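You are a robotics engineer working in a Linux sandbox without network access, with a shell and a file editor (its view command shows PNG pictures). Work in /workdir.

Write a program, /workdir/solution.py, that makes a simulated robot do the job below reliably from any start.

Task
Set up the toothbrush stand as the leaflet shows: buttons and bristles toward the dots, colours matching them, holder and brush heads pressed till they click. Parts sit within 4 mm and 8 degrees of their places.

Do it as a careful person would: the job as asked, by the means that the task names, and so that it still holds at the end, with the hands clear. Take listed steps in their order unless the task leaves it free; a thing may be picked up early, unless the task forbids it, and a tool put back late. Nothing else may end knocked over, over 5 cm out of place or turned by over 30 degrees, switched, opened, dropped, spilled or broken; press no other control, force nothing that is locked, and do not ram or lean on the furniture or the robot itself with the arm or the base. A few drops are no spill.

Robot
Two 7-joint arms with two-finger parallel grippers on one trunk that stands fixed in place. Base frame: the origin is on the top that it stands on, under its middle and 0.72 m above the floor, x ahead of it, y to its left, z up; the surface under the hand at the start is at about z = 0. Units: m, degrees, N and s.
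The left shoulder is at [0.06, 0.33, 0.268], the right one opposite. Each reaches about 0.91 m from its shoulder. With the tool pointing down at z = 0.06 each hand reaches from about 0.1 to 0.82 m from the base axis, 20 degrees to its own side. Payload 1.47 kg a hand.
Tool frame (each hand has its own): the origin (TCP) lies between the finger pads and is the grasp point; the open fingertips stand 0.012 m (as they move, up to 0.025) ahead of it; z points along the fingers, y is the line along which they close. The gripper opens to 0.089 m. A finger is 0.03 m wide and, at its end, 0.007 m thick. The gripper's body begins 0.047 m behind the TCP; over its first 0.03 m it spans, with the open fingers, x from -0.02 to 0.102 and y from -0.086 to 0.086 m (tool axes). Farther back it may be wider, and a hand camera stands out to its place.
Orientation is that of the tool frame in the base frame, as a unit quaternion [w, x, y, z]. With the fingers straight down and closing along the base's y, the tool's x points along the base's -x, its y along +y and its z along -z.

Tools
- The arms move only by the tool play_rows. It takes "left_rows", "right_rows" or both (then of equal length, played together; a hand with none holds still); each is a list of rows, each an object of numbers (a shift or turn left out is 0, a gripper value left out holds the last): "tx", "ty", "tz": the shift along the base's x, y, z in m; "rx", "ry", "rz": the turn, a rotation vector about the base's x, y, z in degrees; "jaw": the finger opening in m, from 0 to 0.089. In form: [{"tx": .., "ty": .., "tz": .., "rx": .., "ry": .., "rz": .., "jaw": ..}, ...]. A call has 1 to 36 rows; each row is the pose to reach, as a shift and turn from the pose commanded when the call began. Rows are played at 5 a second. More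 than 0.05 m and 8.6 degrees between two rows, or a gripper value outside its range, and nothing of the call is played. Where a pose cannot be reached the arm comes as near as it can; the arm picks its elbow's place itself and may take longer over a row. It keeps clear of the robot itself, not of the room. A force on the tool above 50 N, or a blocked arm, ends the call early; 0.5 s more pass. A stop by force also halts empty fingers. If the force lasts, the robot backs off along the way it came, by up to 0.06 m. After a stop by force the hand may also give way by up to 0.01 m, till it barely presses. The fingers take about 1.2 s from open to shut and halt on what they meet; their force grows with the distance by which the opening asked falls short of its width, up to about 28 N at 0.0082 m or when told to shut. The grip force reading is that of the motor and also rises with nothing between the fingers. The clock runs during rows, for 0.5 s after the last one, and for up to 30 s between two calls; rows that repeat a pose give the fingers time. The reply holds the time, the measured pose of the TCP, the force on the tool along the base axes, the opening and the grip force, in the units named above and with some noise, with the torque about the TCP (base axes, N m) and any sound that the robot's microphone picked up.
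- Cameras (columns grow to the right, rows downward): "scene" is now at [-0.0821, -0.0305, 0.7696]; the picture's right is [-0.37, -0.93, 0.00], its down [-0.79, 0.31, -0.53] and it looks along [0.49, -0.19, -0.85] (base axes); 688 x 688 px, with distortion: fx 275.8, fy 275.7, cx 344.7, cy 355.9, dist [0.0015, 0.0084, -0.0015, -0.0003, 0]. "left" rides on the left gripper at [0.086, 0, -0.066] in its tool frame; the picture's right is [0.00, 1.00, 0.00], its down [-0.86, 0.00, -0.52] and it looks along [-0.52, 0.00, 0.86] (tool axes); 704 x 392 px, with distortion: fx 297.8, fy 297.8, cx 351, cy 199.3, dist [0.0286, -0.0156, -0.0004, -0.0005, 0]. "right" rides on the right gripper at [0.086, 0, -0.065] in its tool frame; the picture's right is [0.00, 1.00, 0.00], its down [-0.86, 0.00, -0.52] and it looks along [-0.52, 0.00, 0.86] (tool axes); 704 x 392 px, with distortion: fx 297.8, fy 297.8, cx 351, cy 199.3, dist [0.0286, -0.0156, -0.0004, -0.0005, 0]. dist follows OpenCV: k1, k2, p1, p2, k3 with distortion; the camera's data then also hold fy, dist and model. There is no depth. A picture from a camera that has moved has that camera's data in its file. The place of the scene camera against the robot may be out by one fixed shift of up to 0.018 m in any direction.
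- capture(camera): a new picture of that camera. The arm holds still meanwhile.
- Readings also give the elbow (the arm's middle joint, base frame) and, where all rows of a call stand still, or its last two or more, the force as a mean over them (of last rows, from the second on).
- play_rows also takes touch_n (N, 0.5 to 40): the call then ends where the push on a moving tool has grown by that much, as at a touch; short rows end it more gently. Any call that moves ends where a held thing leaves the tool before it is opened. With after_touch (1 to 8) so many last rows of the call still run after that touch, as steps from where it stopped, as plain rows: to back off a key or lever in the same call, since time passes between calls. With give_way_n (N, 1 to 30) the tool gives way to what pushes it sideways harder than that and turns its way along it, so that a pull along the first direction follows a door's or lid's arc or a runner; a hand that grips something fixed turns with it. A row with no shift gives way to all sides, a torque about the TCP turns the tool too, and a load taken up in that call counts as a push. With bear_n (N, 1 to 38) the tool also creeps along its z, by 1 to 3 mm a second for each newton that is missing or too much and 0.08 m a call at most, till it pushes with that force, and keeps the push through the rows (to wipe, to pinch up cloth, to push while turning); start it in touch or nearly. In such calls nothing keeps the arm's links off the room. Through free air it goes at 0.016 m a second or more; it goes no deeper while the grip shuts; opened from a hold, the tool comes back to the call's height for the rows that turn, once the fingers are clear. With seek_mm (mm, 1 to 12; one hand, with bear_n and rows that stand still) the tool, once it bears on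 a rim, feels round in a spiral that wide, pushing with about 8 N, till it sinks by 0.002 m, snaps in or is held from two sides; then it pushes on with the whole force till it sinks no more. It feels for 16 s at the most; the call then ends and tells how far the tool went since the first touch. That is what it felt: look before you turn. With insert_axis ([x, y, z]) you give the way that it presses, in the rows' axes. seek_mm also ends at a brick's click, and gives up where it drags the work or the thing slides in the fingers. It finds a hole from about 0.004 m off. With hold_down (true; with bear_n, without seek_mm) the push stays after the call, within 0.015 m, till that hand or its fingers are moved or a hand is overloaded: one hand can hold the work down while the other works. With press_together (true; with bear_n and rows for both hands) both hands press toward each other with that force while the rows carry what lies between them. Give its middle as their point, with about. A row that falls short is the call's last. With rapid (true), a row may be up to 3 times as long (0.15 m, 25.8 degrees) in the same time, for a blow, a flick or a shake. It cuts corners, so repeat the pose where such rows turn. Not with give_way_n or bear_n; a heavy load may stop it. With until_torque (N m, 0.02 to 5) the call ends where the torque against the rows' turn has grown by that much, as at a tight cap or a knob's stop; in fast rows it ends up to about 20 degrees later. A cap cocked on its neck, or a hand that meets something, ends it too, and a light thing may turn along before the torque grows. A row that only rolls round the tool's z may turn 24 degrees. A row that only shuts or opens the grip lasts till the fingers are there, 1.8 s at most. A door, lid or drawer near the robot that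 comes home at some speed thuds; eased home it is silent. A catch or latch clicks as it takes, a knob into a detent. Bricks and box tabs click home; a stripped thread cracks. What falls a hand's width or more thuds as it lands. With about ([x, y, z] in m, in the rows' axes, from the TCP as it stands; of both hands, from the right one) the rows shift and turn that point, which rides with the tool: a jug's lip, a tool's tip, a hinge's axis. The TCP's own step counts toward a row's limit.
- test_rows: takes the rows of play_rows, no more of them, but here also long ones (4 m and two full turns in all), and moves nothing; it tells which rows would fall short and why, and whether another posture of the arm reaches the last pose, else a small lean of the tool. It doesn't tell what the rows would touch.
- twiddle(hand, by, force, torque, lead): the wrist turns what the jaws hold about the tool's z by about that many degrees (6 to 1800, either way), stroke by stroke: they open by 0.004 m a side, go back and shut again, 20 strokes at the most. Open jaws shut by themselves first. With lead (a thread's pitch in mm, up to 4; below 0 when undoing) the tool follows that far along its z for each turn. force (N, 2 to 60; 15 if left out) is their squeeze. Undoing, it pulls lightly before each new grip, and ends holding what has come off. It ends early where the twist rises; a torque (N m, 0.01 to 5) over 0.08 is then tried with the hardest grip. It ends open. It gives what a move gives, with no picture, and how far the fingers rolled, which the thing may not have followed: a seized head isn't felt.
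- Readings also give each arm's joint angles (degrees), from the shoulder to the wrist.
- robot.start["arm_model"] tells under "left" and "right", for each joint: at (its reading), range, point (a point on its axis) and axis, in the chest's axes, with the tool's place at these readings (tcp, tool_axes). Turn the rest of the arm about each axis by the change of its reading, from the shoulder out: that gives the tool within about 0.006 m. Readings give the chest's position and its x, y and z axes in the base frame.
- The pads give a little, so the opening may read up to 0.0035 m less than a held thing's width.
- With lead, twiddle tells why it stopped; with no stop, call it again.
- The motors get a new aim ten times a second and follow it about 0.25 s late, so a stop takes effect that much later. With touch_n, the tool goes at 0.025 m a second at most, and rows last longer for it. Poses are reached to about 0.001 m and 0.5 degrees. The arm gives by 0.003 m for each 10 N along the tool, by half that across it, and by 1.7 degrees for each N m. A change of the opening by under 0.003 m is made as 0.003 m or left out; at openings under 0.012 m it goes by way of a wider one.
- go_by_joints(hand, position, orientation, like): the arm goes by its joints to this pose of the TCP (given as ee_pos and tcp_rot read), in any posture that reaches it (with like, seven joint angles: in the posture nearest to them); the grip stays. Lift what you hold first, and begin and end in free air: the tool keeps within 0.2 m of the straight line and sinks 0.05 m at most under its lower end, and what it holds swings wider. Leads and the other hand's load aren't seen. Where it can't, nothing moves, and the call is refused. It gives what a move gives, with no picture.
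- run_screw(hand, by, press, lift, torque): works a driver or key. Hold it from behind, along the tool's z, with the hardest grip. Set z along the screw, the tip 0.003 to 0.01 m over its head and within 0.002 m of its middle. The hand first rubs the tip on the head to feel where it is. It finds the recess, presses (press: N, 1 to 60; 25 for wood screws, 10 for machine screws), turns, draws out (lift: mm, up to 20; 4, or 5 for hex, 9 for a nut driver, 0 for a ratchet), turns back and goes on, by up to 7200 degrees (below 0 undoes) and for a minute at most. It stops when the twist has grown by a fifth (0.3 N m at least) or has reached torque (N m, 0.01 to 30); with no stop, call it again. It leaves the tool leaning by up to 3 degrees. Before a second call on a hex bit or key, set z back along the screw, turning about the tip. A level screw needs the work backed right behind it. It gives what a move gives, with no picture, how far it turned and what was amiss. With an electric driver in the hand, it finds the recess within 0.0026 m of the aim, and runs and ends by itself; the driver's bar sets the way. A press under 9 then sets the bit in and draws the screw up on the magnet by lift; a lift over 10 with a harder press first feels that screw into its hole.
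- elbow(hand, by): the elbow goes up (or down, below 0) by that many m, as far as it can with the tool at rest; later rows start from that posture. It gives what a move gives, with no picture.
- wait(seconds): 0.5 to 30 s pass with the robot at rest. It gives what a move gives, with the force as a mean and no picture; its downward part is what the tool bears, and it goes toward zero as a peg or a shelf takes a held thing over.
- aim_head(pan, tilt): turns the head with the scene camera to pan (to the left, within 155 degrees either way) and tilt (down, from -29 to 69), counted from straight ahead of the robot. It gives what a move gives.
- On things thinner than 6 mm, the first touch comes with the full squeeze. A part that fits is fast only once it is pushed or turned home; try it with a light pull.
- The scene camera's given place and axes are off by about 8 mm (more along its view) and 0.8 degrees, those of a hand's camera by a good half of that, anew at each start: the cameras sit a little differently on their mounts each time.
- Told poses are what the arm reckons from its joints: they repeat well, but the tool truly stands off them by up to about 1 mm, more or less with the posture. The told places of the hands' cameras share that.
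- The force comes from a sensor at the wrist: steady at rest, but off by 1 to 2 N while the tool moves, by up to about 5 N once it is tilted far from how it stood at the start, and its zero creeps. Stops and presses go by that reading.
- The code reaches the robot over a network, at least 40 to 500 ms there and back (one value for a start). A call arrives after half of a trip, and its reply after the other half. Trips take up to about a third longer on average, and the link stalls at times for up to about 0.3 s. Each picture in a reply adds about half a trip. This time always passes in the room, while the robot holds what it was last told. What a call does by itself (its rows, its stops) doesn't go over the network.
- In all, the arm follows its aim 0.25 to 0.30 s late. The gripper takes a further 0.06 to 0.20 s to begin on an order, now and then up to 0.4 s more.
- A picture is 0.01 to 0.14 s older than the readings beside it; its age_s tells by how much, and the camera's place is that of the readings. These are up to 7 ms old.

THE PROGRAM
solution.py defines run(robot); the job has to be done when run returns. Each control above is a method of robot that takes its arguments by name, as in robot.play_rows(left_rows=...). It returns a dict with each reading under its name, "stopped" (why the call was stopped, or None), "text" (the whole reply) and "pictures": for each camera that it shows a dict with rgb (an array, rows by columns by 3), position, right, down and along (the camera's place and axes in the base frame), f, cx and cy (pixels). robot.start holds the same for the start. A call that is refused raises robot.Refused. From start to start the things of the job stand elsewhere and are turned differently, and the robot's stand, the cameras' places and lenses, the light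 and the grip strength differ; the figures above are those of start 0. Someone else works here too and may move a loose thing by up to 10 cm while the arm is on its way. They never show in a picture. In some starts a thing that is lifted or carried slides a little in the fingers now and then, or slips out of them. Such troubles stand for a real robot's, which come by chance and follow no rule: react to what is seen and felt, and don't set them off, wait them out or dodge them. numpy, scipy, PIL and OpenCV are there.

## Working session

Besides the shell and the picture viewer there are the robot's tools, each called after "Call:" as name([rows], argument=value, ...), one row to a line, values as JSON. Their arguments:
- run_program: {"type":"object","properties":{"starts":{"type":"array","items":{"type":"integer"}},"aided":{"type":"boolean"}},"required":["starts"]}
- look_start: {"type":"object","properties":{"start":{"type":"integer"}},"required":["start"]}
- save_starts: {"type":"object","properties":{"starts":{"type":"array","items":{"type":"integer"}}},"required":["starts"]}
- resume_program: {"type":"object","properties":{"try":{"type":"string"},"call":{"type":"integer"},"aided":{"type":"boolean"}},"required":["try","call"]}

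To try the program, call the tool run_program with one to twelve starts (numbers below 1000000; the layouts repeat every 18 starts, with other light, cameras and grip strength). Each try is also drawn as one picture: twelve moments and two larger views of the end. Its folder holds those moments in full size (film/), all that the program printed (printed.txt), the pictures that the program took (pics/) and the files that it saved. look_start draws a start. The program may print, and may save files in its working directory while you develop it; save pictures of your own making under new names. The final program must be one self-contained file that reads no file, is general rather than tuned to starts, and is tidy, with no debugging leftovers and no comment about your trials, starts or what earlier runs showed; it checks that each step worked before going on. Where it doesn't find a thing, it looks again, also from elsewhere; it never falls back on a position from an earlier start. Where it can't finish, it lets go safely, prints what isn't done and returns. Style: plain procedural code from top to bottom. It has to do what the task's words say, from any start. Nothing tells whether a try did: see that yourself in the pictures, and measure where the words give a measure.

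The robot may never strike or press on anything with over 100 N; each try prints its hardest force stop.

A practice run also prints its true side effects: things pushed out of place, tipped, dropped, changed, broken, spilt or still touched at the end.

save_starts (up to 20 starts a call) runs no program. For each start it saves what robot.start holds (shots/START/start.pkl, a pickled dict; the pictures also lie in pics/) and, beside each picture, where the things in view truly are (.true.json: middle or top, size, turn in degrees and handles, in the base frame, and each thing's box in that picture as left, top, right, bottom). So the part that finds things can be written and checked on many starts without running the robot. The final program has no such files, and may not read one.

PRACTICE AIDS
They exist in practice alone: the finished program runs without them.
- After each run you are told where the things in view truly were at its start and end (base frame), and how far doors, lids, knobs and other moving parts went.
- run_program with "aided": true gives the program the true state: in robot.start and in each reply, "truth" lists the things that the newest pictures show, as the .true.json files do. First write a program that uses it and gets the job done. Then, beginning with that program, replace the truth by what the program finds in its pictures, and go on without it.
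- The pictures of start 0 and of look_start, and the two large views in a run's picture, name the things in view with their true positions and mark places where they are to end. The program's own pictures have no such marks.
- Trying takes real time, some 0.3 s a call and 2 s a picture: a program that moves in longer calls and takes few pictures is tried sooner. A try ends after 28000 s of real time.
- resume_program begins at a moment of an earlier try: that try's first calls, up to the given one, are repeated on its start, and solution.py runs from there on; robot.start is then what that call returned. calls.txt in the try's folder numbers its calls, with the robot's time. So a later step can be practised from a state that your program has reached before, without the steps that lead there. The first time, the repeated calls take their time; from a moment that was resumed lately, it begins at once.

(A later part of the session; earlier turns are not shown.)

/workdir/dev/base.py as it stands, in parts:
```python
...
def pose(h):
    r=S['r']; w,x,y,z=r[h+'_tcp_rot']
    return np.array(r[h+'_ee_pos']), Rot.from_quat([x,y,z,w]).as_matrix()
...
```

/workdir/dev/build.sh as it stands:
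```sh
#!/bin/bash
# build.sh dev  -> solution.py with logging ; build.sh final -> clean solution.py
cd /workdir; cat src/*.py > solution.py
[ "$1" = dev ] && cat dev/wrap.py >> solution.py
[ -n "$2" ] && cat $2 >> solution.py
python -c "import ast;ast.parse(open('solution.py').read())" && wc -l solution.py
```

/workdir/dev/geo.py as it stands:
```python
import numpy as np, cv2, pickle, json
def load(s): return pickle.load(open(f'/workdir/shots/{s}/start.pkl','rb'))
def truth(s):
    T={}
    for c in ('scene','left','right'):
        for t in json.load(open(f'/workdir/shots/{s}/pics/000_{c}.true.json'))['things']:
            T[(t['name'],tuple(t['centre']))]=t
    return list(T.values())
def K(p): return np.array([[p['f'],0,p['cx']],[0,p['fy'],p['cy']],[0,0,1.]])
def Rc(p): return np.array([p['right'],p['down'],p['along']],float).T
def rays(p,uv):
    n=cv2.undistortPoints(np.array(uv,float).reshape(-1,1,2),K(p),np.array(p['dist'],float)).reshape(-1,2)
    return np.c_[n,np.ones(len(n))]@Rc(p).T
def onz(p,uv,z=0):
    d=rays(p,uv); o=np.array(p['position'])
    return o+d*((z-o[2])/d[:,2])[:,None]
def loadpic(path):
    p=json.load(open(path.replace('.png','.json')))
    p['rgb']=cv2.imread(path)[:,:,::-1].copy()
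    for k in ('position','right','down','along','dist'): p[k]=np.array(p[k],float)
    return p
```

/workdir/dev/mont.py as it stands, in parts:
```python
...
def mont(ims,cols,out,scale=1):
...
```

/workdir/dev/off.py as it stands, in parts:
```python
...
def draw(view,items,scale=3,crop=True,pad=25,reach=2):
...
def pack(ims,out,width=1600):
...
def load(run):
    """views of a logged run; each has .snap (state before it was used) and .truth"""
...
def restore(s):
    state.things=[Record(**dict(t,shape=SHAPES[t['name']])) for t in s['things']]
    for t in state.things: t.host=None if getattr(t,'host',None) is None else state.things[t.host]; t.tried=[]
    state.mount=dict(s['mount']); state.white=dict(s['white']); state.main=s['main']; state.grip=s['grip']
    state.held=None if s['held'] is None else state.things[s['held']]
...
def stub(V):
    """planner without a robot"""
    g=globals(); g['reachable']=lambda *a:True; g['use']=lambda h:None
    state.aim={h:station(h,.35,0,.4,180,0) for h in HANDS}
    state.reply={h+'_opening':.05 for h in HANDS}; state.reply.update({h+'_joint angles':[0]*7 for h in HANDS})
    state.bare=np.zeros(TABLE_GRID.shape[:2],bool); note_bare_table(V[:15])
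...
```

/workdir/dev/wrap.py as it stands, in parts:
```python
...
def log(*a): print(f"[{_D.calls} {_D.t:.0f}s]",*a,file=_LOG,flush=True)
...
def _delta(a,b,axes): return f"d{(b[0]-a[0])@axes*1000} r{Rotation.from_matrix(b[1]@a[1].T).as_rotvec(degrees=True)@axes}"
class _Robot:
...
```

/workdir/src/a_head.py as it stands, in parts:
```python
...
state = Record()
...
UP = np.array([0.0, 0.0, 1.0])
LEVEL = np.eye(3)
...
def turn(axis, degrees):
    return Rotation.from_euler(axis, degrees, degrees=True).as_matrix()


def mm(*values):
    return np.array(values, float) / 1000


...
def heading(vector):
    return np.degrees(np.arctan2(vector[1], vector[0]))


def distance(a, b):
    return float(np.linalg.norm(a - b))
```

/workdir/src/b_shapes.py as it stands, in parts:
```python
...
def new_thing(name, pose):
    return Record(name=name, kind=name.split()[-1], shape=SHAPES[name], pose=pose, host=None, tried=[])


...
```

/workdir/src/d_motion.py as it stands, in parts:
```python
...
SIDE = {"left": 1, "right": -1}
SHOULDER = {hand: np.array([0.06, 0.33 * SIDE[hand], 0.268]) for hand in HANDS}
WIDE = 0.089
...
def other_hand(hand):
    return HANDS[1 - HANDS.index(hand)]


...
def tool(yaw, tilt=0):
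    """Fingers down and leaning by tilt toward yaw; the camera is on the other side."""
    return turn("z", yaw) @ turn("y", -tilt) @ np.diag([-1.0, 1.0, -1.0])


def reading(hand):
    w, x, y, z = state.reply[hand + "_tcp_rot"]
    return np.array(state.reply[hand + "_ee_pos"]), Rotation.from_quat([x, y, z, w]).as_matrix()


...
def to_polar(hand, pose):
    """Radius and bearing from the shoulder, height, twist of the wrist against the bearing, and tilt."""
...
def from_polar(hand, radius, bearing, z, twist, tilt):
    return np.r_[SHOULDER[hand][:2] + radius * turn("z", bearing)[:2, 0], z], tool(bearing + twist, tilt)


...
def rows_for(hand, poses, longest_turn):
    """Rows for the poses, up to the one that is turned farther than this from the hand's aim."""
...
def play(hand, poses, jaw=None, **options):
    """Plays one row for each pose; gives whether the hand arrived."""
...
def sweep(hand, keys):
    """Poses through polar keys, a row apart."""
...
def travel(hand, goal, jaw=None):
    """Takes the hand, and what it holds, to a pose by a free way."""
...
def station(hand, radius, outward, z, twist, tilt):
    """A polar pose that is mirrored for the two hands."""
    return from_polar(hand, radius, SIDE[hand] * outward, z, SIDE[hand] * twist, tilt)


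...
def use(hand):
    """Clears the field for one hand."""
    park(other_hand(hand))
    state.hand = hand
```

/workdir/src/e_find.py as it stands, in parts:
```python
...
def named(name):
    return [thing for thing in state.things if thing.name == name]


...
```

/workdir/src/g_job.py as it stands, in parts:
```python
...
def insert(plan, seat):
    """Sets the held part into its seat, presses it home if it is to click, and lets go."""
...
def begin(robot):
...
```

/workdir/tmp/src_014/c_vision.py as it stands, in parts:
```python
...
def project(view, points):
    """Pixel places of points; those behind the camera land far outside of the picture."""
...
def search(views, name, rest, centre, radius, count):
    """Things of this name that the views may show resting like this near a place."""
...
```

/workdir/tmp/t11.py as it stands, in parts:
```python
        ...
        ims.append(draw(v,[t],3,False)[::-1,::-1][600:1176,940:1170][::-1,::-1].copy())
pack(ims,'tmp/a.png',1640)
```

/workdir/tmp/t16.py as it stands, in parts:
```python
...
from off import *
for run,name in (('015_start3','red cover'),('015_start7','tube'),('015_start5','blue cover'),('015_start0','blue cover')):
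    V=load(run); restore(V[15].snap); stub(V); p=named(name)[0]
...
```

```bash
cd /workdir && grep -nE "tube|HEMMED|TROUBLE|test " runs/015_start7/log.txt | grep -v "fit " | cut -c1-200 | head -40
```

```text
38:[51 83s]   search tube [0. 0. 0.] y0.0 t0.0 cpu5.7 0.40/0.80[ 95. 232.] 0.19/0.80[ 95. 232.]
59:[51 83s]   have tube [ 94.6 231.5   0. ] y6.5 t0.0
140:[98 192s]   test (row 25: the arm would meet the other arm; short by 0.013 m and 3.0 degrees; no clear posture reaches the last pose from here)
141:[98 192s] PLAN tube 2 None
142:[98 192s] RELAY? tube [ 94.6 231.5   0. ] y6.5 t0.0
143:[99 192s]   test (row 32: the arm would meet the robot's body; short by 0.035 m and 0.0 degrees; no clear posture reaches the last pose from here; it does with the too
144:[100 192s]   test (row 33: the arm would meet the robot's body; short by 0.076 m and 0.0 degrees; no clear posture reaches the last pose from here; it does with the too
145:[100 192s] PLAN tube 66 None
146:[101 192s]   test (row 25: the arm would meet the other arm; short by 0.013 m and 3.0 degrees; no clear posture reaches the last pose from here)
147:[102 192s]   test (row 23: the arm would meet the other arm; short by 0.019 m and 1.0 degrees; no clear posture reaches the last pose from here)
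148:[102 192s] PLAN tube 81 None
152:[103 192s]   test (row 32: the arm would meet the robot's body; short by 0.035 m and 0.0 degrees; no clear posture reaches the last pose from here; it does with the too
153:[104 192s]   test (row 33: the arm would meet the robot's body; short by 0.076 m and 0.0 degrees; no clear posture reaches the last pose from here; it does with the too
154:[104 192s] PLAN tube 4 None
155:[105 192s]   test (row 25: the arm would meet the other arm; short by 0.013 m and 3.0 degrees; no clear posture reaches the last pose from here)
156:[105 192s] PLAN tube 2 None
157:[105 192s] RELAY? tube [ 94.6 231.5   0. ] y6.5 t0.0
158:[106 192s]   test (row 32: the arm would meet the robot's body; short by 0.035 m and 0.0 degrees; no clear posture reaches the last pose from here; it does with the too
159:[107 192s]   test (row 33: the arm would meet the robot's body; short by 0.076 m and 0.0 degrees; no clear posture reaches the last pose from here; it does with the too
160:[107 192s] PLAN tube 66 None
161:[108 192s]   test (row 25: the arm would meet the other arm; short by 0.013 m and 3.0 degrees; no clear posture reaches the last pose from here)
162:[109 192s]   test (row 23: the arm would meet the other arm; short by 0.019 m and 1.0 degrees; no clear posture reaches the last pose from here)
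163:[109 192s] PLAN tube 81 None
202:[139 252s]   test (row 31: the arm would meet the robot's body; short by 0.012 m and 0.0 degrees; no clear posture reaches the last pose from here)
203:[140 252s]   test (row 31: the arm would meet the robot's body; short by 0.017 m and 0.0 degrees; no clear posture reaches the last pose from here)
204:[140 252s] PLAN tube 3 None
206:[143 259s]   test (row 25: the arm would meet the other arm; short by 0.02 m and 5.0 degrees; no clear posture reaches the last pose from here)
207:[143 259s] PLAN tube 2 None
208:[143 259s] RELAY? tube [ 94.6 231.5   0. ] y6.5 t0.0
209:[144 259s]   test (row 31: the arm would meet the robot's body; short by 0.048 m and 0.0 degrees; no clear posture reaches the last pose from here)
210:[145 259s]   test (row 31: the arm would meet the robot's body; short by 0.012 m and 0.0 degrees; no clear posture reaches the last pose from here)
211:[145 259s] PLAN tube 60 None
212:[146 259s]   test (row 25: the arm would meet the other arm; short by 0.02 m and 5.0 degrees; no clear posture reaches the last pose from here)
213:[147 259s]   test (row 23: the arm would meet the other arm; short by 0.025 m and 2.0 degrees; no clear posture reaches the last pose from here)
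214:[147 259s] PLAN tube 81 None
219:[148 259s]   test (row 25: the arm would meet the other arm; short by 0.02 m and 5.0 degrees; no clear posture reaches the last pose from here)
220:[148 259s] PLAN tube 2 None
221:[148 259s] RELAY? tube [ 94.6 231.5   0. ] y6.5 t0.0
222:[149 259s]   test (row 31: the arm would meet the robot's body; short by 0.048 m and 0.0 degrees; no clear posture reaches the last pose from here)
223:[150 259s]   test (row 31: the arm would meet the robot's body; short by 0.012 m and 0.0 degrees; no clear posture reaches the last pose from here)
```

```bash
cd /workdir && cat > tmp/x16.py <<'E'

def run(robot):
    import re,pickle
    R=_Robot(robot); begin(R); out=[]
    hand=state.main; oth=other_hand(hand)
    def J(h): return np.round(state.reply[h+'_joint angles']).astype(int)
    def rep(tag,r,h):
        state.reply=r; log(tag,J(h),'t',r['time_s'],_delta(state.aim[h],reading(h),LEVEL),r['stopped'],r['text'][:160].replace('\n',' ') if 'first' in tag else '')
    try:
        use(hand)
        travel(hand,station(hand,.4,0,.40,180,0),WIDE)
        for i,key in enumerate([(.4,0,.40,60,0),(.4,-40,.40,300,0),(.3,-10,.40,120,30),(.55,-10,.38,250,-30),(.4,0,.40,180,0)]):
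            travel(hand,station(hand,*key),WIDE); log('after travel',key,J(hand))
            rep('elbow'+' first'*(i==0),R.elbow(hand=hand,by=0.3),hand)
            rep('elbow again',R.elbow(hand=hand,by=0.3),hand)
            play(hand,[state.aim[hand]]*2); log(' held',J(hand),_delta(state.aim[hand],reading(hand),LEVEL))
        for i,key in enumerate([(.4,0,.40,60,0),(.4,-40,.40,300,0),(.3,-10,.40,120,30),(.55,-10,.38,250,-30),(.4,0,.40,180,0)]):
            g=station(hand,*key); x,y,z,w=Rotation.from_matrix(g[1]).as_quat(); q=list(state.reply[hand+'_joint angles'])
            q[0]=SIDE[hand]*key[1]; q[2]=q[4]=0; q[6]=(to_polar(hand,g)[3]-180)*SIDE[hand]
            try:
                r=R.go_by_joints(hand=hand,position=g[0].tolist(),orientation=[w,x,y,z],like=[float(a) for a in q]); state.aim[hand]=g; rep('joints'+' first'*(i==0),r,hand)
                play(hand,[state.aim[hand]]*2); log(' held',J(hand),_delta(state.aim[hand],reading(hand),LEVEL))
            except R.Refused as e: pass
        def probe(h,poses):
            t=robot.test_rows(**{h+'_rows':rows_for(h,poses,290)})['text']
            m=re.search(r'\(row (\d+): ([^;]*)',t)
            return (int(m[1]),m[2],t[:400]) if m else (None,'',t[:100])
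        for twist in (180,140,100,60,220,260,300):
            for tilt in (-48,-24,0,24,48):
                for z in (.03,.1,.17,.24,.32):
                    rs=np.arange(.26,.055,-.007)
                    poses=[from_polar(hand,.4,0,.4,(180+twist)/2,tilt/2),from_polar(hand,.4,0,.4,twist,tilt),from_polar(hand,.45,0,z,twist,tilt)]+[from_polar(hand,r,0,z,twist,tilt) for r in rs]
                    n,why,t=probe(hand,poses); out.append(('own',twist,tilt,z,None if n is None else (rs[n-4] if n>=4 else 1),why,t))
        for pk in ((.25,-10,.42),(.5,30,.42),(.5,70,.42)):
            if pk[0]>.3: use(oth) if False else None
            mover,stay=(hand,oth) if pk[0]<.3 else (oth,hand)
            if pk[0]>.3: travel(stay,station(stay,*pk,180,0),WIDE); state.reply=R.elbow(hand=stay,by=.3)
            if pk[1]==30: travel(mover,station(mover,.3,-30,.42,180,0),WIDE); state.reply=R.elbow(hand=mover,by=.3)
            log('parked',J(stay),J(mover))
            for ang in (-50,-90):
                d=turn('z',SIDE[stay]*ang)[:,0]
                for twist in (180,90,270):
                    for tilt in ((0,24,48) if twist==180 else (-30,0,30)):
                        for z in (.03,.1,.17,.24,.32):
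                            rs=np.arange(.26,.055,-.007); ax=tool(heading(d)+twist,tilt); P=lambda r,z:(SHOULDER[stay]*[1,1,0]+d*r+UP*z,ax)
                            mid=Rotation.from_matrix(ax@state.aim[mover][1].T).as_rotvec()
                            poses=[P(.4,.35),P(.36,z)]+[P(r,z) for r in rs]
                            way=sweep(mover,[to_polar(mover,state.aim[mover]),to_polar(mover,poses[0])]); poses=[way[len(way)//3],way[2*len(way)//3]]+poses
                            n,why,t=probe(mover,poses); out.append(('other',pk,ang,twist,tilt,z,None if n is None else (rs[n-5] if n>=5 else 1),why,t))
    except Exception: log(_tb.format_exc())
    pickle.dump(out,open('probe.pkl','wb')); log('END')
E
dev/build.sh dev tmp/x16.py
```

```text
1628 solution.py
```

Call:
run_program(starts=[19])

```text
start 19: the program ran to its end; ended at 251 s after 496 calls; force stops 0; side effects: none; picture: runs/016_start19/film.png
truly, at the start (base frame, m): toothbrush base middle [0.366, 0.19, 0.013], turned 44.0 degrees; toothbrush handle middle [0.27, 0.059, 0.07], turned -139.0 degrees; colour ring middle [0.643, 0.55, 0.004], turned 117.0 degrees; bristle cover middle [0.377, 0.577, 0.013], turned -36.0 degrees; toothbrush handle middle [0.201, 0.05, 0.07], turned -117.0 degrees; colour ring middle [0.494, 0.421, 0.004], turned -151.0 degrees; bristle cover middle [0.47, 0.46, 0.013], turned -129.0 degrees; toothbrush handle middle [0.169, -0.03, 0.07], turned -99.0 degrees; colour ring middle [0.662, 0.328, 0.004], turned 179.0 degrees; bristle cover middle [0.509, 0.644, 0.013], turned 129.0 degrees; toothbrush handle middle [0.11, 0.018, 0.07], turned -107.0 degrees; colour ring middle [0.616, 0.444, 0.012], turned 70.0 degrees; bristle cover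 middle [0.723, 0.322, 0.013], turned -82.0 degrees; tooth tumbler middle [0.313, 0.349, 0.038], turned -134.0 degrees; mint paste tube middle [0.249, -0.033, 0.056], turned 47.0 degrees; sand timer middle [0.288, -0.081, 0.038], turned 97.0 degrees
truly, at the end (base frame, m): toothbrush base middle [0.366, 0.19, 0.013], turned 44.0 degrees; toothbrush handle middle [0.27, 0.059, 0.07], turned -139.0 degrees; colour ring middle [0.643, 0.55, 0.004], turned 117.0 degrees; bristle cover middle [0.377, 0.577, 0.013], turned -36.0 degrees; toothbrush handle middle [0.201, 0.05, 0.07], turned -117.0 degrees; colour ring middle [0.494, 0.421, 0.004], turned -151.0 degrees; bristle cover middle [0.47, 0.46, 0.013], turned -129.0 degrees; toothbrush handle middle [0.169, -0.03, 0.07], turned -99.0 degrees; colour ring middle [0.662, 0.328, 0.004], turned 179.0 degrees; bristle cover middle [0.509, 0.644, 0.013], turned 129.0 degrees; toothbrush handle middle [0.11, 0.018, 0.07], turned -107.0 degrees; colour ring middle [0.616, 0.444, 0.012], turned 70.0 degrees; bristle cover middle [0.723, 0.322, 0.013], turned -82.0 degrees; tooth tumbler middle [0.313, 0.349, 0.038], turned -134.0 degrees; mint paste tube middle [0.249, -0.033, 0.056], turned 47.0 degrees; sand timer middle [0.288, -0.081, 0.038], turned 97.0 degrees
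```

```bash
cd /workdir; grep -E "elbow|joints|after travel|held|parked|REFUSED|Trace|Error" runs/016_start19/log.txt | cut -c1-260; python - <<'E'
import pickle,collections
o=pickle.load(open('/workdir/runs/016_start19/probe.pkl','rb'))
D=collections.OrderedDict()
for x in o:
    k=x[:-4]; r,why=x[-3:-1]
    D.setdefault(k,[]).append('   -   ' if r is None else f"{r*1000:4.0f} {'B' if 'body' in why else 'O' if 'other arm' in why else 'S' if 'itself' in why else why.split()[-1][:2]:2s}")
for k,v in D.items(): print(str(k).ljust(44),*v)
print(collections.Counter(x[-2] for x in o))
E
```

```text
[8 23s] after travel (0.4, 0, 0.4, 60, 0) [   5  -14   -4  103   -1   90 -119]
[9 24s] elbow first [   5  -14   -4  103   -1   90 -119] t 24.4 d[ 0.1 -0.2 -0.5] r[ 0.1 -0.1  0.3] None time_s: 24.4 left_ee_pos: [0.4601, 0.3298, 0.3995] left_tcp_rot: [0.001, -0.502, 0.865, 0.0] left_ft_force: [-0.1, 0.1, 0.0] left_ft_torque: [-0.02, 0.0, 0
[10 26s] elbow again [   5  -14   -4  103   -1   90 -119] t 25.5 d[ 0.1 -0.2 -0.5] r[ 0.1 -0.1  0.3] None 
[11 27s]  held [   5  -14   -4  103   -1   90 -119] d[ 0.1 -0.2 -0.5] r[ 0.1 -0.1  0.3]
[14 36s] after travel (0.4, -40, 0.4, 300, 0) [ -8 -18  39 102  11  92 109]
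[15 37s] elbow [ 13 -15  22 103   5  91 115] t 37.1 d[ 0.1  0.  -0.4] r[ 0.2 -0.  -0.1] None 
[16 38s] elbow again [ 13 -15  22 103   5  91 115] t 38.2 d[ 0.1 -0.1 -0.3] r[ 0.1 -0.1 -0.1] None 
[17 39s]  held [ 13 -15  22 103   5  91 115] d[ 0.1 -0.1 -0.3] r[ 0.1 -0.1 -0.1]
[19 46s] after travel (0.3, -10, 0.4, 120, 30) [ 24 -17   3 107 -20 111 -47]
[20 47s] elbow [ 24 -17   3 107 -20 111 -47] t 47.3 d[0.2 0.1 0.2] r[-0.1  0.1  0.1] None 
[21 48s] elbow again [ 24 -17   3 107 -20 111 -47] t 48.5 d[0.2 0.2 0.2] r[-0.1  0.1  0.1] None 
[22 50s]  held [ 24 -17   3 107 -20 111 -47] d[0.2 0.2 0.2] r[-0.1  0.1  0.1]
[24 56s] after travel (0.55, -10, 0.38, 250, -30) [ 16   9   7  87 -31  81  87]
[25 57s] elbow [ 16   9   7  87 -31  81  87] t 57.2 d[-0.  -0.1 -0.1] r[-0. -0.  0.] None 
[26 58s] elbow again [ 16   9   7  87 -31  81  87] t 58.3 d[-0.  -0.1 -0.1] r[-0. -0.  0.] None 
[27 60s]  held [ 16   9   7  87 -31  81  87] d[-0.   0.  -0.1] r[-0. -0.  0.]
[29 64s] after travel (0.4, 0, 0.4, 180, 0) [ 10 -14  -8 103  -2  91   2]
[30 65s] elbow [ 10 -14  -8 103  -2  91   2] t 65.2 d[-0.4  0.  -0.1] r[ 0.1 -0.   0. ] None 
[31 66s] elbow again [ 10 -14  -8 103  -2  91   2] t 66.3 d[-0.4  0.  -0.1] r[ 0.1 -0.   0. ] None 
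[32 68s]  held [ 10 -14  -8 103  -2  91   2] d[-0.4  0.  -0.1] r[ 0.1 -0.   0. ]
[33 71s] joints first [   1  -14   -1  103    0   91 -120] t 71.0 d[ 0.   0.3 -0.1] r[-0.1 -0.1 -0.2] None time_s: 71.0 left_ee_pos: [0.46, 0.3303, 0.3999] left_tcp_rot: [0.0, -0.499, 0.867, -0.001] left_ft_force: [-0.3, 0.1, -0.1] left_ft_torque: [-0.01, -0.0
[34 72s]  held [   1  -14   -1  103    0   91 -120] d[ 0.   0.2 -0.3] r[-0.1 -0.1 -0.1]
[35 78s] joints [ -9 -19  39 103  12  92 109] t 77.7 d[0.3 0.3 0.2] r[-0.1 -0.1 -0.2] None 
[36 79s]  held [ -9 -19  39 103  12  92 109] d[0.3 0.5 0.2] r[-0.1 -0.1 -0.2]
[37 83s] joints [  3 -19  20 108 -17 109 -52] t 83.1 d[-0.2 -0.  -0.1] r[-0.2 -0.2  0.1] None 
[38 84s]  held [  3 -19  20 108 -17 109 -52] d[ 0.1 -0.1  0. ] r[-0.1 -0.2  0.3]
[39 88s] joints [ 19   9   3  87 -30  81  86] t 88.1 d[ 0.6  0.  -0.3] r[-0.1  0.  -0.3] None 
[40 89s]  held [ 19   9   3  87 -30  81  87] d[ 0.7  0.  -0.3] r[-0.1 -0.1  0.2]
[41 92s] joints [  1 -14  -1 103   0  91   0] t 92.0 d[-0.3  0.   0.1] r[-0.  -0.1  0.2] None 
[42 93s]  held [  1 -14  -1 103   0  91   0] d[ 0.  -0.1  0.1] r[ 0.1 -0.1  0.3]
[42 93s] parked [ -8 -41  10 119   6 101  -9] [  1 -14  -1 103   0  91   0]
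[48 188s] parked [-15   8 -17  76   2  96  -2] [ 15 -32  10 114   5  98  -6]
[51 222s] parked [-39  10 -36  75   6  97  -4] [ 15 -32  10 114   5  98  -6]
('own', 180, -48)                             260 B   260 B   260 B   260 sh  197 sh
('own', 180, -24)                             218 B   260 B   204 sh  141 B     -   
('own', 180, 0)                               169 sh  134 sh  120 B    78 B     -   
('own', 180, 24)                               85 B    78 B    85 B    71 B     -   
('own', 180, 48)                               78 B    71 B    64 B    71 B     -   
('own', 140, -48)                             183 B   260 sh  253 sh  176 B    99 B 
('own', 140, -24)                             225 sh  225 sh  162 sh  127 B    71 B 
('own', 140, 0)                               169 sh  134 sh  120 B   106 B    78 B 
('own', 140, 24)                              113 B   106 B   106 B    92 B    64 B 
('own', 140, 48)                              120 B   106 B    99 B    92 B    71 B 
('own', 100, -48)                             162 B   155 B   148 B   148 B    92 B 
('own', 100, -24)                             169 B   162 B   141 B   148 B    99 B 
('own', 100, 0)                               169 sh  148 B   141 B   134 B    99 B 
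('own', 100, 24)                              148 B   134 B   127 B   127 B    99 B 
('own', 100, 48)                              134 B   127 B   120 B   120 B    92 B 
('own', 60, -48)                              134 B   120 B   113 B   113 B    85 B 
('own', 60, -24)                              127 sh  120 B   120 B   106 B    78 B 
('own', 60, 0)                                169 sh  134 sh  134 B   134 B    85 B 
('own', 60, 24)                               197 sh  162 B   148 B   155 B    92 B 
('own', 60, 48)                               183 B   169 B   162 B   169 B    99 B 
('own', 220, -48)                             225 sh  260 sh  183 B   162 B    85 B 
('own', 220, -24)                             225 sh  225 sh  148 B   134 B    78 B 
('own', 220, 0)                               176 B   134 sh  106 B    99 B    78 B 
('own', 220, 24)                              113 B   106 B   106 B    99 B    71 B 
('own', 220, 48)                              120 B   113 B    99 B    92 B    78 B 
('own', 260, -48)                             176 B   162 B   141 B   141 B    99 B 
('own', 260, -24)                             176 B   155 B   141 B   141 B    92 B 
('own', 260, 0)                               176 B   155 B   141 B   134 B    99 B 
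('own', 260, 24)                              155 B   141 B   127 B   127 B    99 B 
('own', 260, 48)                              134 B   127 B   127 B   120 B    92 B 
('own', 300, -48)                             134 B   120 B   113 B   106 B    85 B 
('own', 300, -24)                             127 sh  120 B   120 B   113 B    85 B 
('own', 300, 0)                               190 B   134 sh  120 B   120 B    85 B 
('own', 300, 24)                              197 sh  183 sh  141 B   134 B    85 B 
('own', 300, 48)                              183 B   169 B   155 B   162 B    85 B 
('other', (0.25, -10, 0.42), -50, 180, 0)     148 O   148 O   169 O   134 O   120 O 
('other', (0.25, -10, 0.42), -50, 180, 24)     78 B    99 O   127 O   134 O   120 O 
('other', (0.25, -10, 0.42), -50, 180, 48)     85 B    71 B    85 O   134 O   120 O 
('other', (0.25, -10, 0.42), -50, 90, -30)    141 B   162 O   197 O   197 O   141 O 
('other', (0.25, -10, 0.42), -50, 90, 0)      155 B   155 O   183 O   176 O   127 O 
('other', (0.25, -10, 0.42), -50, 90, 30)     155 B   141 B   260 O   260 O   260 O 
('other', (0.25, -10, 0.42), -50, 270, -30)   155 B   141 B   260 O   260 O   260 O 
('other', (0.25, -10, 0.42), -50, 270, 0)     155 B   148 O   183 O   176 O   127 O 
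('other', (0.25, -10, 0.42), -50, 270, 30)    141 B   148 O   197 O   197 O   141 O 
('other', (0.25, -10, 0.42), -90, 180, 0)    1000 B  1000 B   260 B   190 B   148 O 
('other', (0.25, -10, 0.42), -90, 180, 24)   1000 B  1000 B   260 B   148 O   148 O 
('other', (0.25, -10, 0.42), -90, 180, 48)   1000 B  1000 B  1000 B  1000 B   148 O 
('other', (0.25, -10, 0.42), -90, 90, -30)   1000 B  1000 B  1000 B  1000 B  1000 B 
('other', (0.25, -10, 0.42), -90, 90, 0)     1000 B   190 O   211 O   225 O   197 O 
('other', (0.25, -10, 0.42), -90, 90, 30)    1000 B   134 O   204 O   211 O   197 O 
('other', (0.25, -10, 0.42), -90, 270, -30)  1000 B   141 O   204 O   211 O   197 O 
('other', (0.25, -10, 0.42), -90, 270, 0)    1000 B  1000 B  1000 B   260 B   197 O 
('other', (0.25, -10, 0.42), -90, 270, 30)   1000 B  1000 B  1000 B  1000 B  1000 B 
('other', (0.5, 30, 0.42), -50, 180, 0)       162 O   162 O   183 O   183 O   169 O 
('other', (0.5, 30, 0.42), -50, 180, 24)       78 B   106 O   141 O   141 O   148 O 
('other', (0.5, 30, 0.42), -50, 180, 48)       85 B    71 B    99 O   141 O   148 O 
('other', (0.5, 30, 0.42), -50, 90, -30)      155 B   148 B   148 O   169 O   204 O 
('other', (0.5, 30, 0.42), -50, 90, 0)        162 O   162 O   190 O   211 O   211 O 
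('other', (0.5, 30, 0.42), -50, 90, 30)       148 B   148 O   204 O   218 O   204 O 
('other', (0.5, 30, 0.42), -50, 270, -30)     148 B   155 O   197 O   218 O   204 O 
('other', (0.5, 30, 0.42), -50, 270, 0)       162 O   169 O   190 O   211 O   211 O 
('other', (0.5, 30, 0.42), -50, 270, 30)      155 B   148 B   148 O   169 O   204 O 
('other', (0.5, 30, 0.42), -90, 180, 0)      1000 B  1000 B   260 B   183 O   169 O 
('other', (0.5, 30, 0.42), -90, 180, 24)     1000 B  1000 B   260 B   141 B   148 B 
('other', (0.5, 30, 0.42), -90, 180, 48)     1000 B  1000 B  1000 B  1000 B   148 O 
('other', (0.5, 30, 0.42), -90, 90, -30)     1000 B   148 O   204 O   218 O   204 O 
('other', (0.5, 30, 0.42), -90, 90, 0)       1000 B  1000 B  1000 B   260 B   204 O 
('other', (0.5, 30, 0.42), -90, 90, 30)      1000 B  1000 B  1000 B  1000 B  1000 B 
('other', (0.5, 30, 0.42), -90, 270, -30)    1000 B  1000 B  1000 B  1000 B  1000 B 
('other', (0.5, 30, 0.42), -90, 270, 0)      1000 B   183 O   211 B   211 O   204 O 
('other', (0.5, 30, 0.42), -90, 270, 30)     1000 B   141 O   204 O   218 O   204 O 
('other', (0.5, 70, 0.42), -50, 180, 0)       169 O   176 O   190 O   190 O   169 O 
('other', (0.5, 70, 0.42), -50, 180, 24)       78 O   120 O   148 O   148 O   141 O 
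('other', (0.5, 70, 0.42), -50, 180, 48)       85 B    71 B   106 O   127 O   141 O 
('other', (0.5, 70, 0.42), -50, 90, -30)      155 B   148 B   190 O   218 O   204 O 
('other', (0.5, 70, 0.42), -50, 90, 0)        169 O   176 O   211 O   225 O   204 O 
('other', (0.5, 70, 0.42), -50, 90, 30)       148 B   134 O   197 O   211 O   197 O 
('other', (0.5, 70, 0.42), -50, 270, -30)     148 B   134 B   197 O   211 O   197 O 
('other', (0.5, 70, 0.42), -50, 270, 0)       169 O   183 O   211 O   225 O   204 O 
('other', (0.5, 70, 0.42), -50, 270, 30)      155 B   148 B   190 O   218 O   204 O 
('other', (0.5, 70, 0.42), -90, 180, 0)      1000 B  1000 B   260 B   148 O   148 O 
('other', (0.5, 70, 0.42), -90, 180, 24)     1000 B  1000 B   260 B   127 O   127 O 
('other', (0.5, 70, 0.42), -90, 180, 48)     1000 B  1000 B  1000 B  1000 B   127 O 
('other', (0.5, 70, 0.42), -90, 90, -30)     1000 B   148 O   183 O   197 O   190 O 
('other', (0.5, 70, 0.42), -90, 90, 0)       1000 B  1000 B  1000 B   260 B   176 O 
('other', (0.5, 70, 0.42), -90, 90, 30)      1000 B  1000 B  1000 B  1000 B  1000 B 
('other', (0.5, 70, 0.42), -90, 270, -30)    1000 B  1000 B  1000 B  1000 B  1000 B 
('other', (0.5, 70, 0.42), -90, 270, 0)      1000 B   148 B   162 O   162 B   176 O 
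('other', (0.5, 70, 0.42), -90, 270, 30)     1000 B   162 O   183 O   197 O   190 O 
Counter({"the arm would meet the robot's body": 261, 'the arm would meet the other arm': 154, 'joint 4 at its end (1 is at the shoulder)': 14, 'joint 2, 4 at its end (1 is at the shoulder)': 11, '': 4, 'joint 2 at its end (1 is at the shoulder)': 1})
```

```bash
cd /workdir
cat > tmp/t15.py <<'E'
import sys; sys.path.insert(0,'dev')
from off import *
import geo
for s in range(18):
    T=geo.truth(s); st=geo.load(s); main='left' if st['head pan, tilt'][0]>0 else 'right'
    o=[]
    for t in T:
        c=np.array(t['centre'])
        for nm,p in (('L',SHOULDER['left']),('R',SHOULDER['right']),('post',np.zeros(3))):
            d=distance(c[:2],p[:2])
            if d<.175 and 'base' not in t['name']: o.append(f"{t['name'].split()[-1]} {nm} {d*1000:.0f} b{heading(c-p):.0f} y{t['yaw']:.0f}")
    print(s,main,len(T),sorted(set(o)))
V=load('015_start7'); restore(V[15].snap); stub(V); why(named('tube')[0])
E
python tmp/t15.py
```

```text
0 right 16 ['ring post 164 b-63 y169']
1 left 16 ['handle post 111 b9 y-107', 'handle post 172 b-10 y-99']
2 left 16 ['handle post 96 b8 y-119']
3 right 16 ['handle R 156 b49 y118', 'handle post 128 b-13 y129', 'handle post 145 b17 y98', 'timer post 157 b-126 y105', 'tube post 133 b-76 y68']
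4 left 16 ['handle post 98 b-14 y-162', 'timer L 124 b-53 y42']
5 right 16 ['cover R 86 b68 y166', 'cover post 138 b-52 y123', 'ring R 163 b15 y61', 'ring post 103 b29 y90']
6 left 16 ['handle post 150 b-22 y-143', 'tube L 136 b-25 y102']
7 left 16 ['handle post 174 b27 y-121', 'ring L 148 b-9 y-158', 'tube L 105 b-71 y-174']
8 right 16 ['cover R 125 b138 y-6', 'cover post 111 b-57 y49', 'ring R 126 b45 y-90', 'ring post 167 b-104 y36']
9 left 16 ['handle post 81 b26 y-165', 'timer L 150 b-23 y-48']
10 left 16 ['cover L 168 b-24 y94', 'handle post 103 b19 y-126']
11 left 16 ['timer L 127 b-32 y149', 'tube post 150 b-12 y52']
12 right 16 ['cover R 91 b45 y110']
13 right 16 ['cover R 153 b62 y5', 'cover post 114 b73 y-25', 'ring L 112 b-64 y-78', 'ring R 170 b25 y-57', 'ring post 125 b-8 y-169', 'ring post 165 b-64 y171']
14 right 16 ['cover post 96 b-79 y136', 'ring post 150 b-43 y125']
15 right 16 ['cover R 163 b25 y-174', 'cover post 105 b-43 y44', 'ring R 125 b50 y-114', 'ring post 118 b-2 y76', 'ring post 136 b29 y50', 'ring post 160 b-93 y-54']
16 left 16 ['handle post 160 b25 y-138', 'timer L 122 b-35 y-132']
17 left 16 ['handle post 132 b54 y-167', 'timer post 152 b-45 y-167']
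tube [ 94.6 231.5   0. ] y6.5 t0.0 in leaflet frame [ 236. -422.    0.]
  w11 yaw6 tilt-0 self1.8 [inf, np.float64(0.2)] 0.0 pedestal 0.0
  w11 yaw-174 tilt0 self1.8 [inf, np.float64(0.1)] 0.0 pedestal 0.0
  w31 yaw-264 tilt0 self0.0 [inf, inf] 0.0 pedestal 0.0
  w31 yaw-84 tilt-0 self0.0 [inf, np.float64(0.0)] 0.0 pedestal 0.0
  w31 yaw-264 tilt-12 self0.0 [inf, inf] 0.0 pedestal 0.0
  w31 yaw-84 tilt12 self0.0 [inf, np.float64(0.0)] 0.0 pedestal 0.0
  w11 yaw6 tilt12 self1.6 [inf, np.float64(0.2)] 0.0 pedestal 0.0
  w11 yaw-174 tilt-12 self1.6 [inf, np.float64(0.1)] 0.0 pedestal 0.0
  w11 yaw6 tilt-12 self1.6 [inf, np.float64(0.1)] 0.0 pedestal 0.0
  w11 yaw-174 tilt12 self1.6 [inf, np.float64(0.1)] 0.0 pedestal 0.0
  w31 yaw-264 tilt12 self0.0 [inf, inf] 0.0227 handle 0.0
  w31 yaw-84 tilt-12 self0.0 [inf, np.float64(0.0)] 0.0 pedestal 0.0
  w31 yaw-264 tilt-24 self0.0 [inf, inf] 0.0 pedestal 0.0
  w31 yaw-84 tilt24 self0.0 [inf, np.float64(0.0)] 0.0 pedestal 0.0
  w11 yaw6 tilt24 self1.5 [inf, np.float64(0.2)] 0.0 pedestal 0.0
  w11 yaw-174 tilt-24 self1.5 [inf, np.float64(0.1)] 0.0 pedestal 0.0
  w11 yaw6 tilt-24 self1.5 [inf, np.float64(0.2)] 0.0015 pedestal 0.0
  w11 yaw-174 tilt24 self1.5 [inf, np.float64(0.1)] 0.0015 pedestal 0.0
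  w31 yaw-264 tilt24 self0.0 [np.float64(2.0), inf] 0.0074 handle 0.0
  w31 yaw-84 tilt-24 self0.0 [inf, np.float64(0.0)] 0.0 pedestal 0.0
  w31 yaw-264 tilt-36 self0.0 [inf, inf] 0.0 pedestal 0.0
  w31 yaw-84 tilt36 self0.0 [inf, inf] 0.0 pedestal 0.0
  w11 yaw6 tilt36 self1.4 [inf, np.float64(0.2)] 0.0 pedestal 0.0
  w11 yaw-174 tilt-36 self1.4 [inf, np.float64(0.1)] 0.0 pedestal 0.0
  w11 yaw6 tilt-36 self1.4 [inf, np.float64(0.2)] 0.0074 pedestal 0.0
  w11 yaw-174 tilt36 self1.4 [inf, np.float64(0.1)] 0.0074 pedestal 0.0
  w31 yaw-264 tilt36 self0.0 [np.float64(0.0), inf] 0.0029 handle 0.0
  w31 yaw-84 tilt-36 self0.0 [inf, np.float64(0.0)] 0.0 pedestal 0.0
  w31 yaw-264 tilt-48 self0.0 [inf, inf] 0.0 pedestal 0.0
  w31 yaw-84 tilt48 self0.0 [inf, inf] 0.0 pedestal 0.0
  w11 yaw6 tilt48 self1.4 [inf, np.float64(0.1)] 0.0 pedestal 0.0
  w11 yaw-174 tilt-48 self1.4 [inf, np.float64(0.1)] 0.0 pedestal 0.0
  w11 yaw6 tilt-48 self1.4 [np.float64(3.2), np.float64(0.2)] 0.0131 pedestal 0.1
  w11 yaw-174 tilt48 self1.4 [np.float64(3.0), np.float64(0.1)] 0.0131 pedestal 0.1
  w31 yaw-264 tilt48 self0.0 [np.float64(0.0), inf] 0.0 handle 0.0
  w31 yaw-84 tilt-48 self0.0 [inf, np.float64(0.0)] 0.0 handle 0.0
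```

```bash
cd /workdir && cat > tmp/t17.py <<'E'
import sys; sys.path.insert(0,'dev')
from off import *
V=load('015_start3'); ims=[]
for v in V:
    for t in (v.truth['things'] if isinstance(v.truth,dict) else v.truth or []):
        if 'cover' in t['name'] and abs(t['centre'][0]-.28)<.06 and abs(t['centre'][1]+.385)<.03 and t['centre'][2]<.05:
            k=(tuple(t['centre']),t['yaw'])
            if k not in ims: ims.append(k); print(v.id,t)
ims=[]
for v in V:
    if 210<v.id<230:
        restore(V[[x.id for x in V].index(v.id)+3].snap); c=named('red cover') or [new_thing('red cover',(mm(299,-373,0),turn('z',31)))]
        p=project(v,c[0].pose[0]); print(v.id,p.round())
        if 30<p[0]<670 and 30<p[1]<360:
            im=draw(v,c,4,False)[::-1,::-1]; x,y=(p*4).astype(int); ims.append(np.ascontiguousarray(im[max(y-180,0):y+180,max(x-200,0):x+200]))
pack(ims,'tmp/a.png')
E
python tmp/t17.py
```

```text
5 {'name': 'bristle cover', 'centre': [0.254, -0.394, 0.013], 'size': [0.017, 0.021, 0.026], 'yaw': 10.0, 'tilt': 0, 'foot_top_z': [0.0, 0.026]}
80 {'name': 'bristle cover', 'centre': [0.299, -0.373, 0.013], 'size': [0.017, 0.021, 0.026], 'yaw': 31.0, 'tilt': 0, 'foot_top_z': [0.0, 0.026]}
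244 {'name': 'bristle cover', 'centre': [0.313, -0.383, 0.013], 'size': [0.017, 0.021, 0.026], 'yaw': 30.0, 'tilt': 0, 'foot_top_z': [0.0, 0.026]}
278 {'name': 'bristle cover', 'centre': [0.313, -0.384, 0.013], 'size': [0.017, 0.021, 0.026], 'yaw': 30.0, 'tilt': 0, 'foot_top_z': [0.0, 0.026]}
211 [175. 157.]
221 [319.  60.]
224 [529. 231.]
227 [370. 393.]
```

```bash
cd /workdir && cat > tmp/t18.py <<'E'
import sys; sys.path.insert(0,'dev')
import geo,cv2,numpy as np,mont
ims=[]
for s in range(18):
    p=geo.load(s)['pictures']['scene']; n=260
    x,y=np.meshgrid(np.linspace(1.1,-.3,n),np.linspace(.9,-.9,n),indexing='ij'); P=np.dstack([x,y,0*x]).reshape(-1,3)
    L=(P-p['position'])@geo.Rc(p); uv=(L[:,:2]/np.maximum(L[:,2:],1e-3)*p['f']+[p['cx'],p['cy']]).reshape(n,n,2).astype(np.float32)
    im=cv2.remap(p['rgb'][:,:,::-1].copy(),uv[...,0],uv[...,1],cv2.INTER_LINEAR); im=cv2.resize(im,(270,210))
    for sy in (.33,-.33): cv2.circle(im,(int((.9-sy)/1.8*270),int((1.1-.06)/1.4*210)),4,(0,0,255),-1)
    cv2.putText(im,str(s),(5,20),0,.7,(0,255,255),2); ims.append(im)
mont.mont(ims,6,'tmp/a.png')
E
python tmp/t18.py
```

```text
(no output)
```

View /workdir/tmp/a.png

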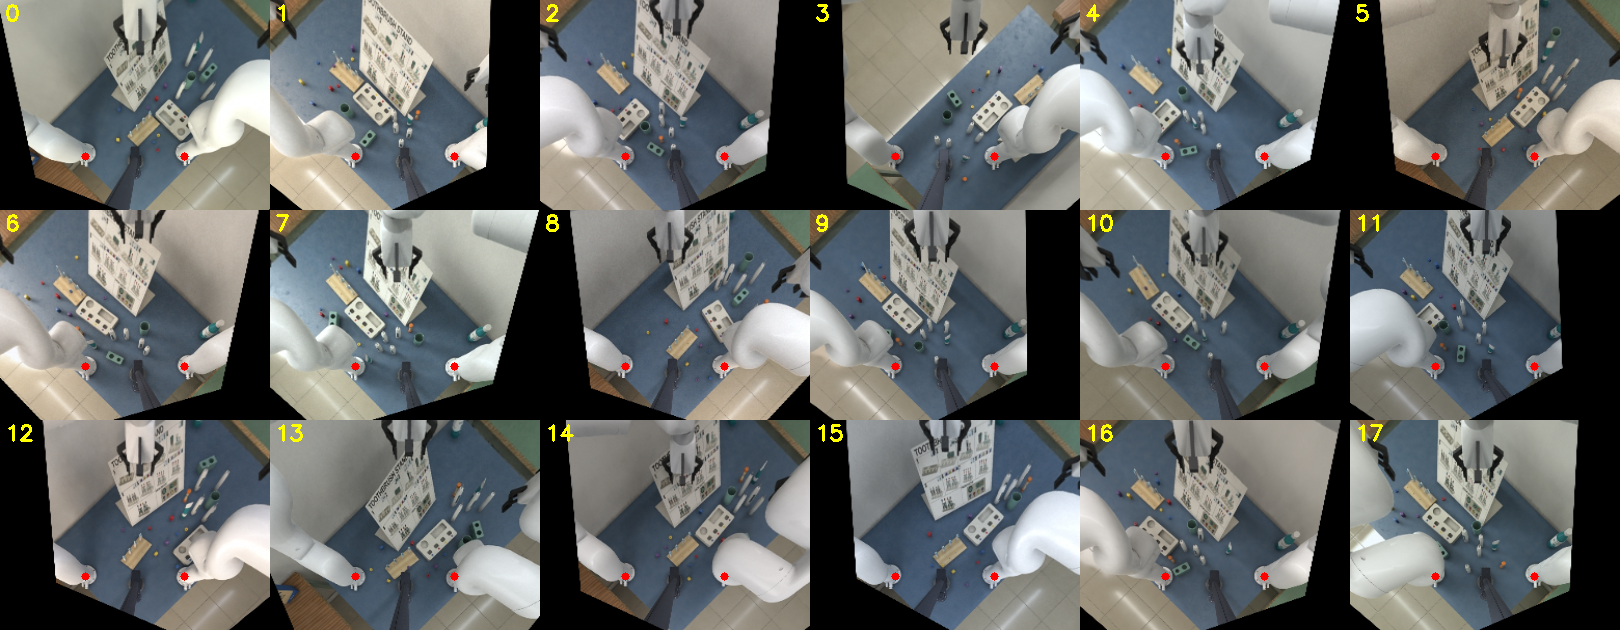

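```bash
cd /workdir && for r in 2 3 4 5 6 7; do echo -n "$r: "; grep INSPECT runs/015_start$r/log.txt | awk '{n=$4; s=$5; if ($5 ~ /^[a-z]/) {n=substr($4,1,1) substr($5,1,3); s=$6}; printf "%s %s, ", substr(n,1,4), s}'; echo; done; grep -A3 -B12 "^\[409 " runs/015_start0/log.txt | grep -v "fit " | cut -c1-200
```

```text
2: hold 0.85, time 1.00, tube 0.90, tumb 0.96, hand 0.84, hand 0.79, hand 0.80, hand 0.83, brin 0.60, rrin 0.68, yrin 0.50, prin 0.88, head 0.99, head 0.94, head 0.96, head 0.96, bcov 1.00, rcov 1.00, ycov 0.98, pcov 0.96, 
3: hold 0.83, time 1.00, tube 0.78, tumb 0.98, hand 0.79, hand 0.78, hand 0.81, hand 0.83, brin 0.69, rrin 0.70, yrin 0.53, prin 0.67, head 1.00, head 0.86, head 0.95, head 0.94, bcov 1.00, ycov 1.00, pcov 1.00, 
4: hold 0.86, time 1.00, tube 0.89, tumb 0.97, hand 0.77, hand 0.85, hand 0.78, hand 0.82, brin 0.55, rrin 0.65, yrin 0.52, prin 0.69, head 0.96, head 0.98, head 0.95, head 1.00, bcov 1.00, rcov 1.00, ycov 1.00, pcov 0.99, 
5: hold 0.83, time 1.00, tube 0.86, tumb 0.98, hand 0.72, hand 0.81, hand 0.76, hand 0.78, brin 0.50, rrin 0.62, yrin 0.44, prin 0.51, head 1.00, head 0.93, head 0.96, head 0.99, rcov 0.98, ycov 1.00, pcov 1.00, 
6: hold 0.81, time 1.00, tube 0.80, tumb 0.90, hand 0.79, hand 0.80, hand 0.79, hand 0.84, brin 0.62, rrin 0.47, yrin 0.57, prin 0.74, head 0.91, head 0.98, head 0.97, head 0.97, bcov 1.00, rcov 1.00, ycov 1.00, pcov 1.00, 
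7: hold 0.92, time 1.00, tumb 0.98, hand 0.79, hand 0.79, hand 0.79, hand 0.79, brin 0.31, rrin 0.58, yrin 0.50, prin 0.53, head 0.94, head 0.96, head 0.94, head 0.97, bcov 1.00, rcov 0.98, ycov 1.00, pcov 1.00, 
[400 763s]   r n19 {'touch_n': 5} [ 305.2 -260.4  187.1] F [-0.1, -0.3, -0.7] jaw 11.2/22.7  stopped in row 9 (right hand): touch;  
[401 765s]   r n13 {'touch_n': 5} [ 305.5 -260.3  183.7] F [0.0, -0.8, 0.6] jaw 11.2/22.8  stopped in row 6 (right hand): touch;  
[401 765s]   LOWER 5N left 7.1 side [ 0.8 -0. ] snap
[402 769s]   r n15 {'touch_n': 22} [ 306.8 -260.1  177.6] F [-1.2, -1.4, 2.3] jaw 11.2/22.6  stopped in row 14 (right hand): touch;  {'heard': 'snap'}
[402 769s]   LOWER 22N left 1.0 side [2.1 0.2] snap
[403 770s]   r n2  [ 306.8 -260.2  177.6] F [0.0, -0.7, 0.4] jaw 24.8/0.1   
[404 773s]   r n8  [ 307.  -260.   235.2] F [0.0, -0.7, -0.1] jaw 24.8/0.1   
[405 773s]   look right
[405 773s] SET head [ 29.  -27.8 131.4] y0.0 t0.5
[407 773s] PLAN head 15 right w11 cost2.1 pick[ 37.3  72.8   5.5 152.2   0. ] place[ 30.6  21.1  17.8 294.3  -0.1]
[407 773s] TAKE head [170.5  26.6   8. ] y-45.0 t0.0
[409 780s]   r n23  [171.   26.7 112.3] F [0.2, -1.1, 0.6] jaw 24.8/0.0 [ 35  -9  39 146   7  42  24]  
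[409 780s] TROUBLE in travel : the right hand was stopped on its way
[409 780s] RECOVER
[410 781s]   r n2  [171.   26.8 112.3] F [0.1, -0.8, 0.6] jaw 38.7/0.2   
[411 784s]   r n9  [170.7  26.8 172.5] F [0.0, -0.6, 0.3] jaw 38.7/0.0   
[413 789s]   r n20  [240.8 -26.4 227.4] F [-0.2, -0.6, 0.2] jaw 88.7/0.1 [ 12 -32  49 138   9  66  89]  
```

```bash
cd /workdir && grep -nE "  [lr] n[0-9]+|TROUBLE|Trouble" runs/015_start0/log.txt | tail -16 | cut -c1-330
```

```text
724:[473 902s]   r n2  [373.7 172.5 409.3] F [-0.1, 0.1, 0.1] jaw 88.7/0.1   {'hardest press of base, trunk or arm so far': '172 N', 'stops so far': '2, the hardest at 58 N'}
725:[474 905s]   r n9  [370.6 170.  444.4] F [-5.5, -6.5, -27.3] jaw 88.7/0.1   {'hardest press of base, trunk or arm so far': '172 N', 'stops so far': '2, the hardest at 58 N'}
726:[474 905s] TROUBLE in travel : there is no free way for the right hand
727:[476 907s]   r n19  [364.1 185.4 428.8] F [0.9, -1.8, -1.5] jaw 88.7/0.0 [ 56  24   8  54  -6  94 -11] stopped in row 7 (left hand): the force on the tool passed its limit at 58 N (the readings are from after the stop) (hand on the other arm); the commanded pose is now the measured one {'hardest press of base, trunk or arm s
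728:[476 907s] TROUBLE in travel : the right hand was stopped on its way
730:[477 907s] TROUBLE in travel : there is no free way for the right hand
731:[479 915s]   r n31  [292.8 128.2 228.3] F [0.2, -0.3, 0.3] jaw 88.7/0.0 [  34   22   31   90   -2   84 -141]  {'hardest press of base, trunk or arm so far': '172 N', 'stops so far': '3, the hardest at 58 N'}
732:[479 915s] TROUBLE in travel : the right hand was stopped on its way
733:[481 921s]   r n24  [380.8 258.1 227.8] F [0.0, -0.3, 0.5] jaw 88.7/0.0 [ 52  30  11  82   1  55 -23]  {'hardest press of base, trunk or arm so far': '172 N', 'stops so far': '3, the hardest at 58 N'}
735:[482 921s] TROUBLE in travel : there is no free way for the right hand
736:[484 924s]   r n36  [386.6 244.  373.4] F [0.3, -0.8, 0.8] jaw 88.7/0.0 [ 33  39  49  52 -24  86 -12] stopped in row 6 (right hand): the force on the tool passed its limit at 50 N (the readings are from after the stop); the commanded pose is now the measured one {'hardest press of base, trunk or arm so far': '172 N', 'stops 
737:[484 924s] TROUBLE in travel : the right hand was stopped on its way
759:    raise Trouble("the %s hand was stopped on its way" % hand)
760:<run_path>.Trouble: the right hand was stopped on its way
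795:    raise Trouble("the %s hand was stopped on its way" % hand)
796:<run_path>.Trouble: the right hand was stopped on its way
```

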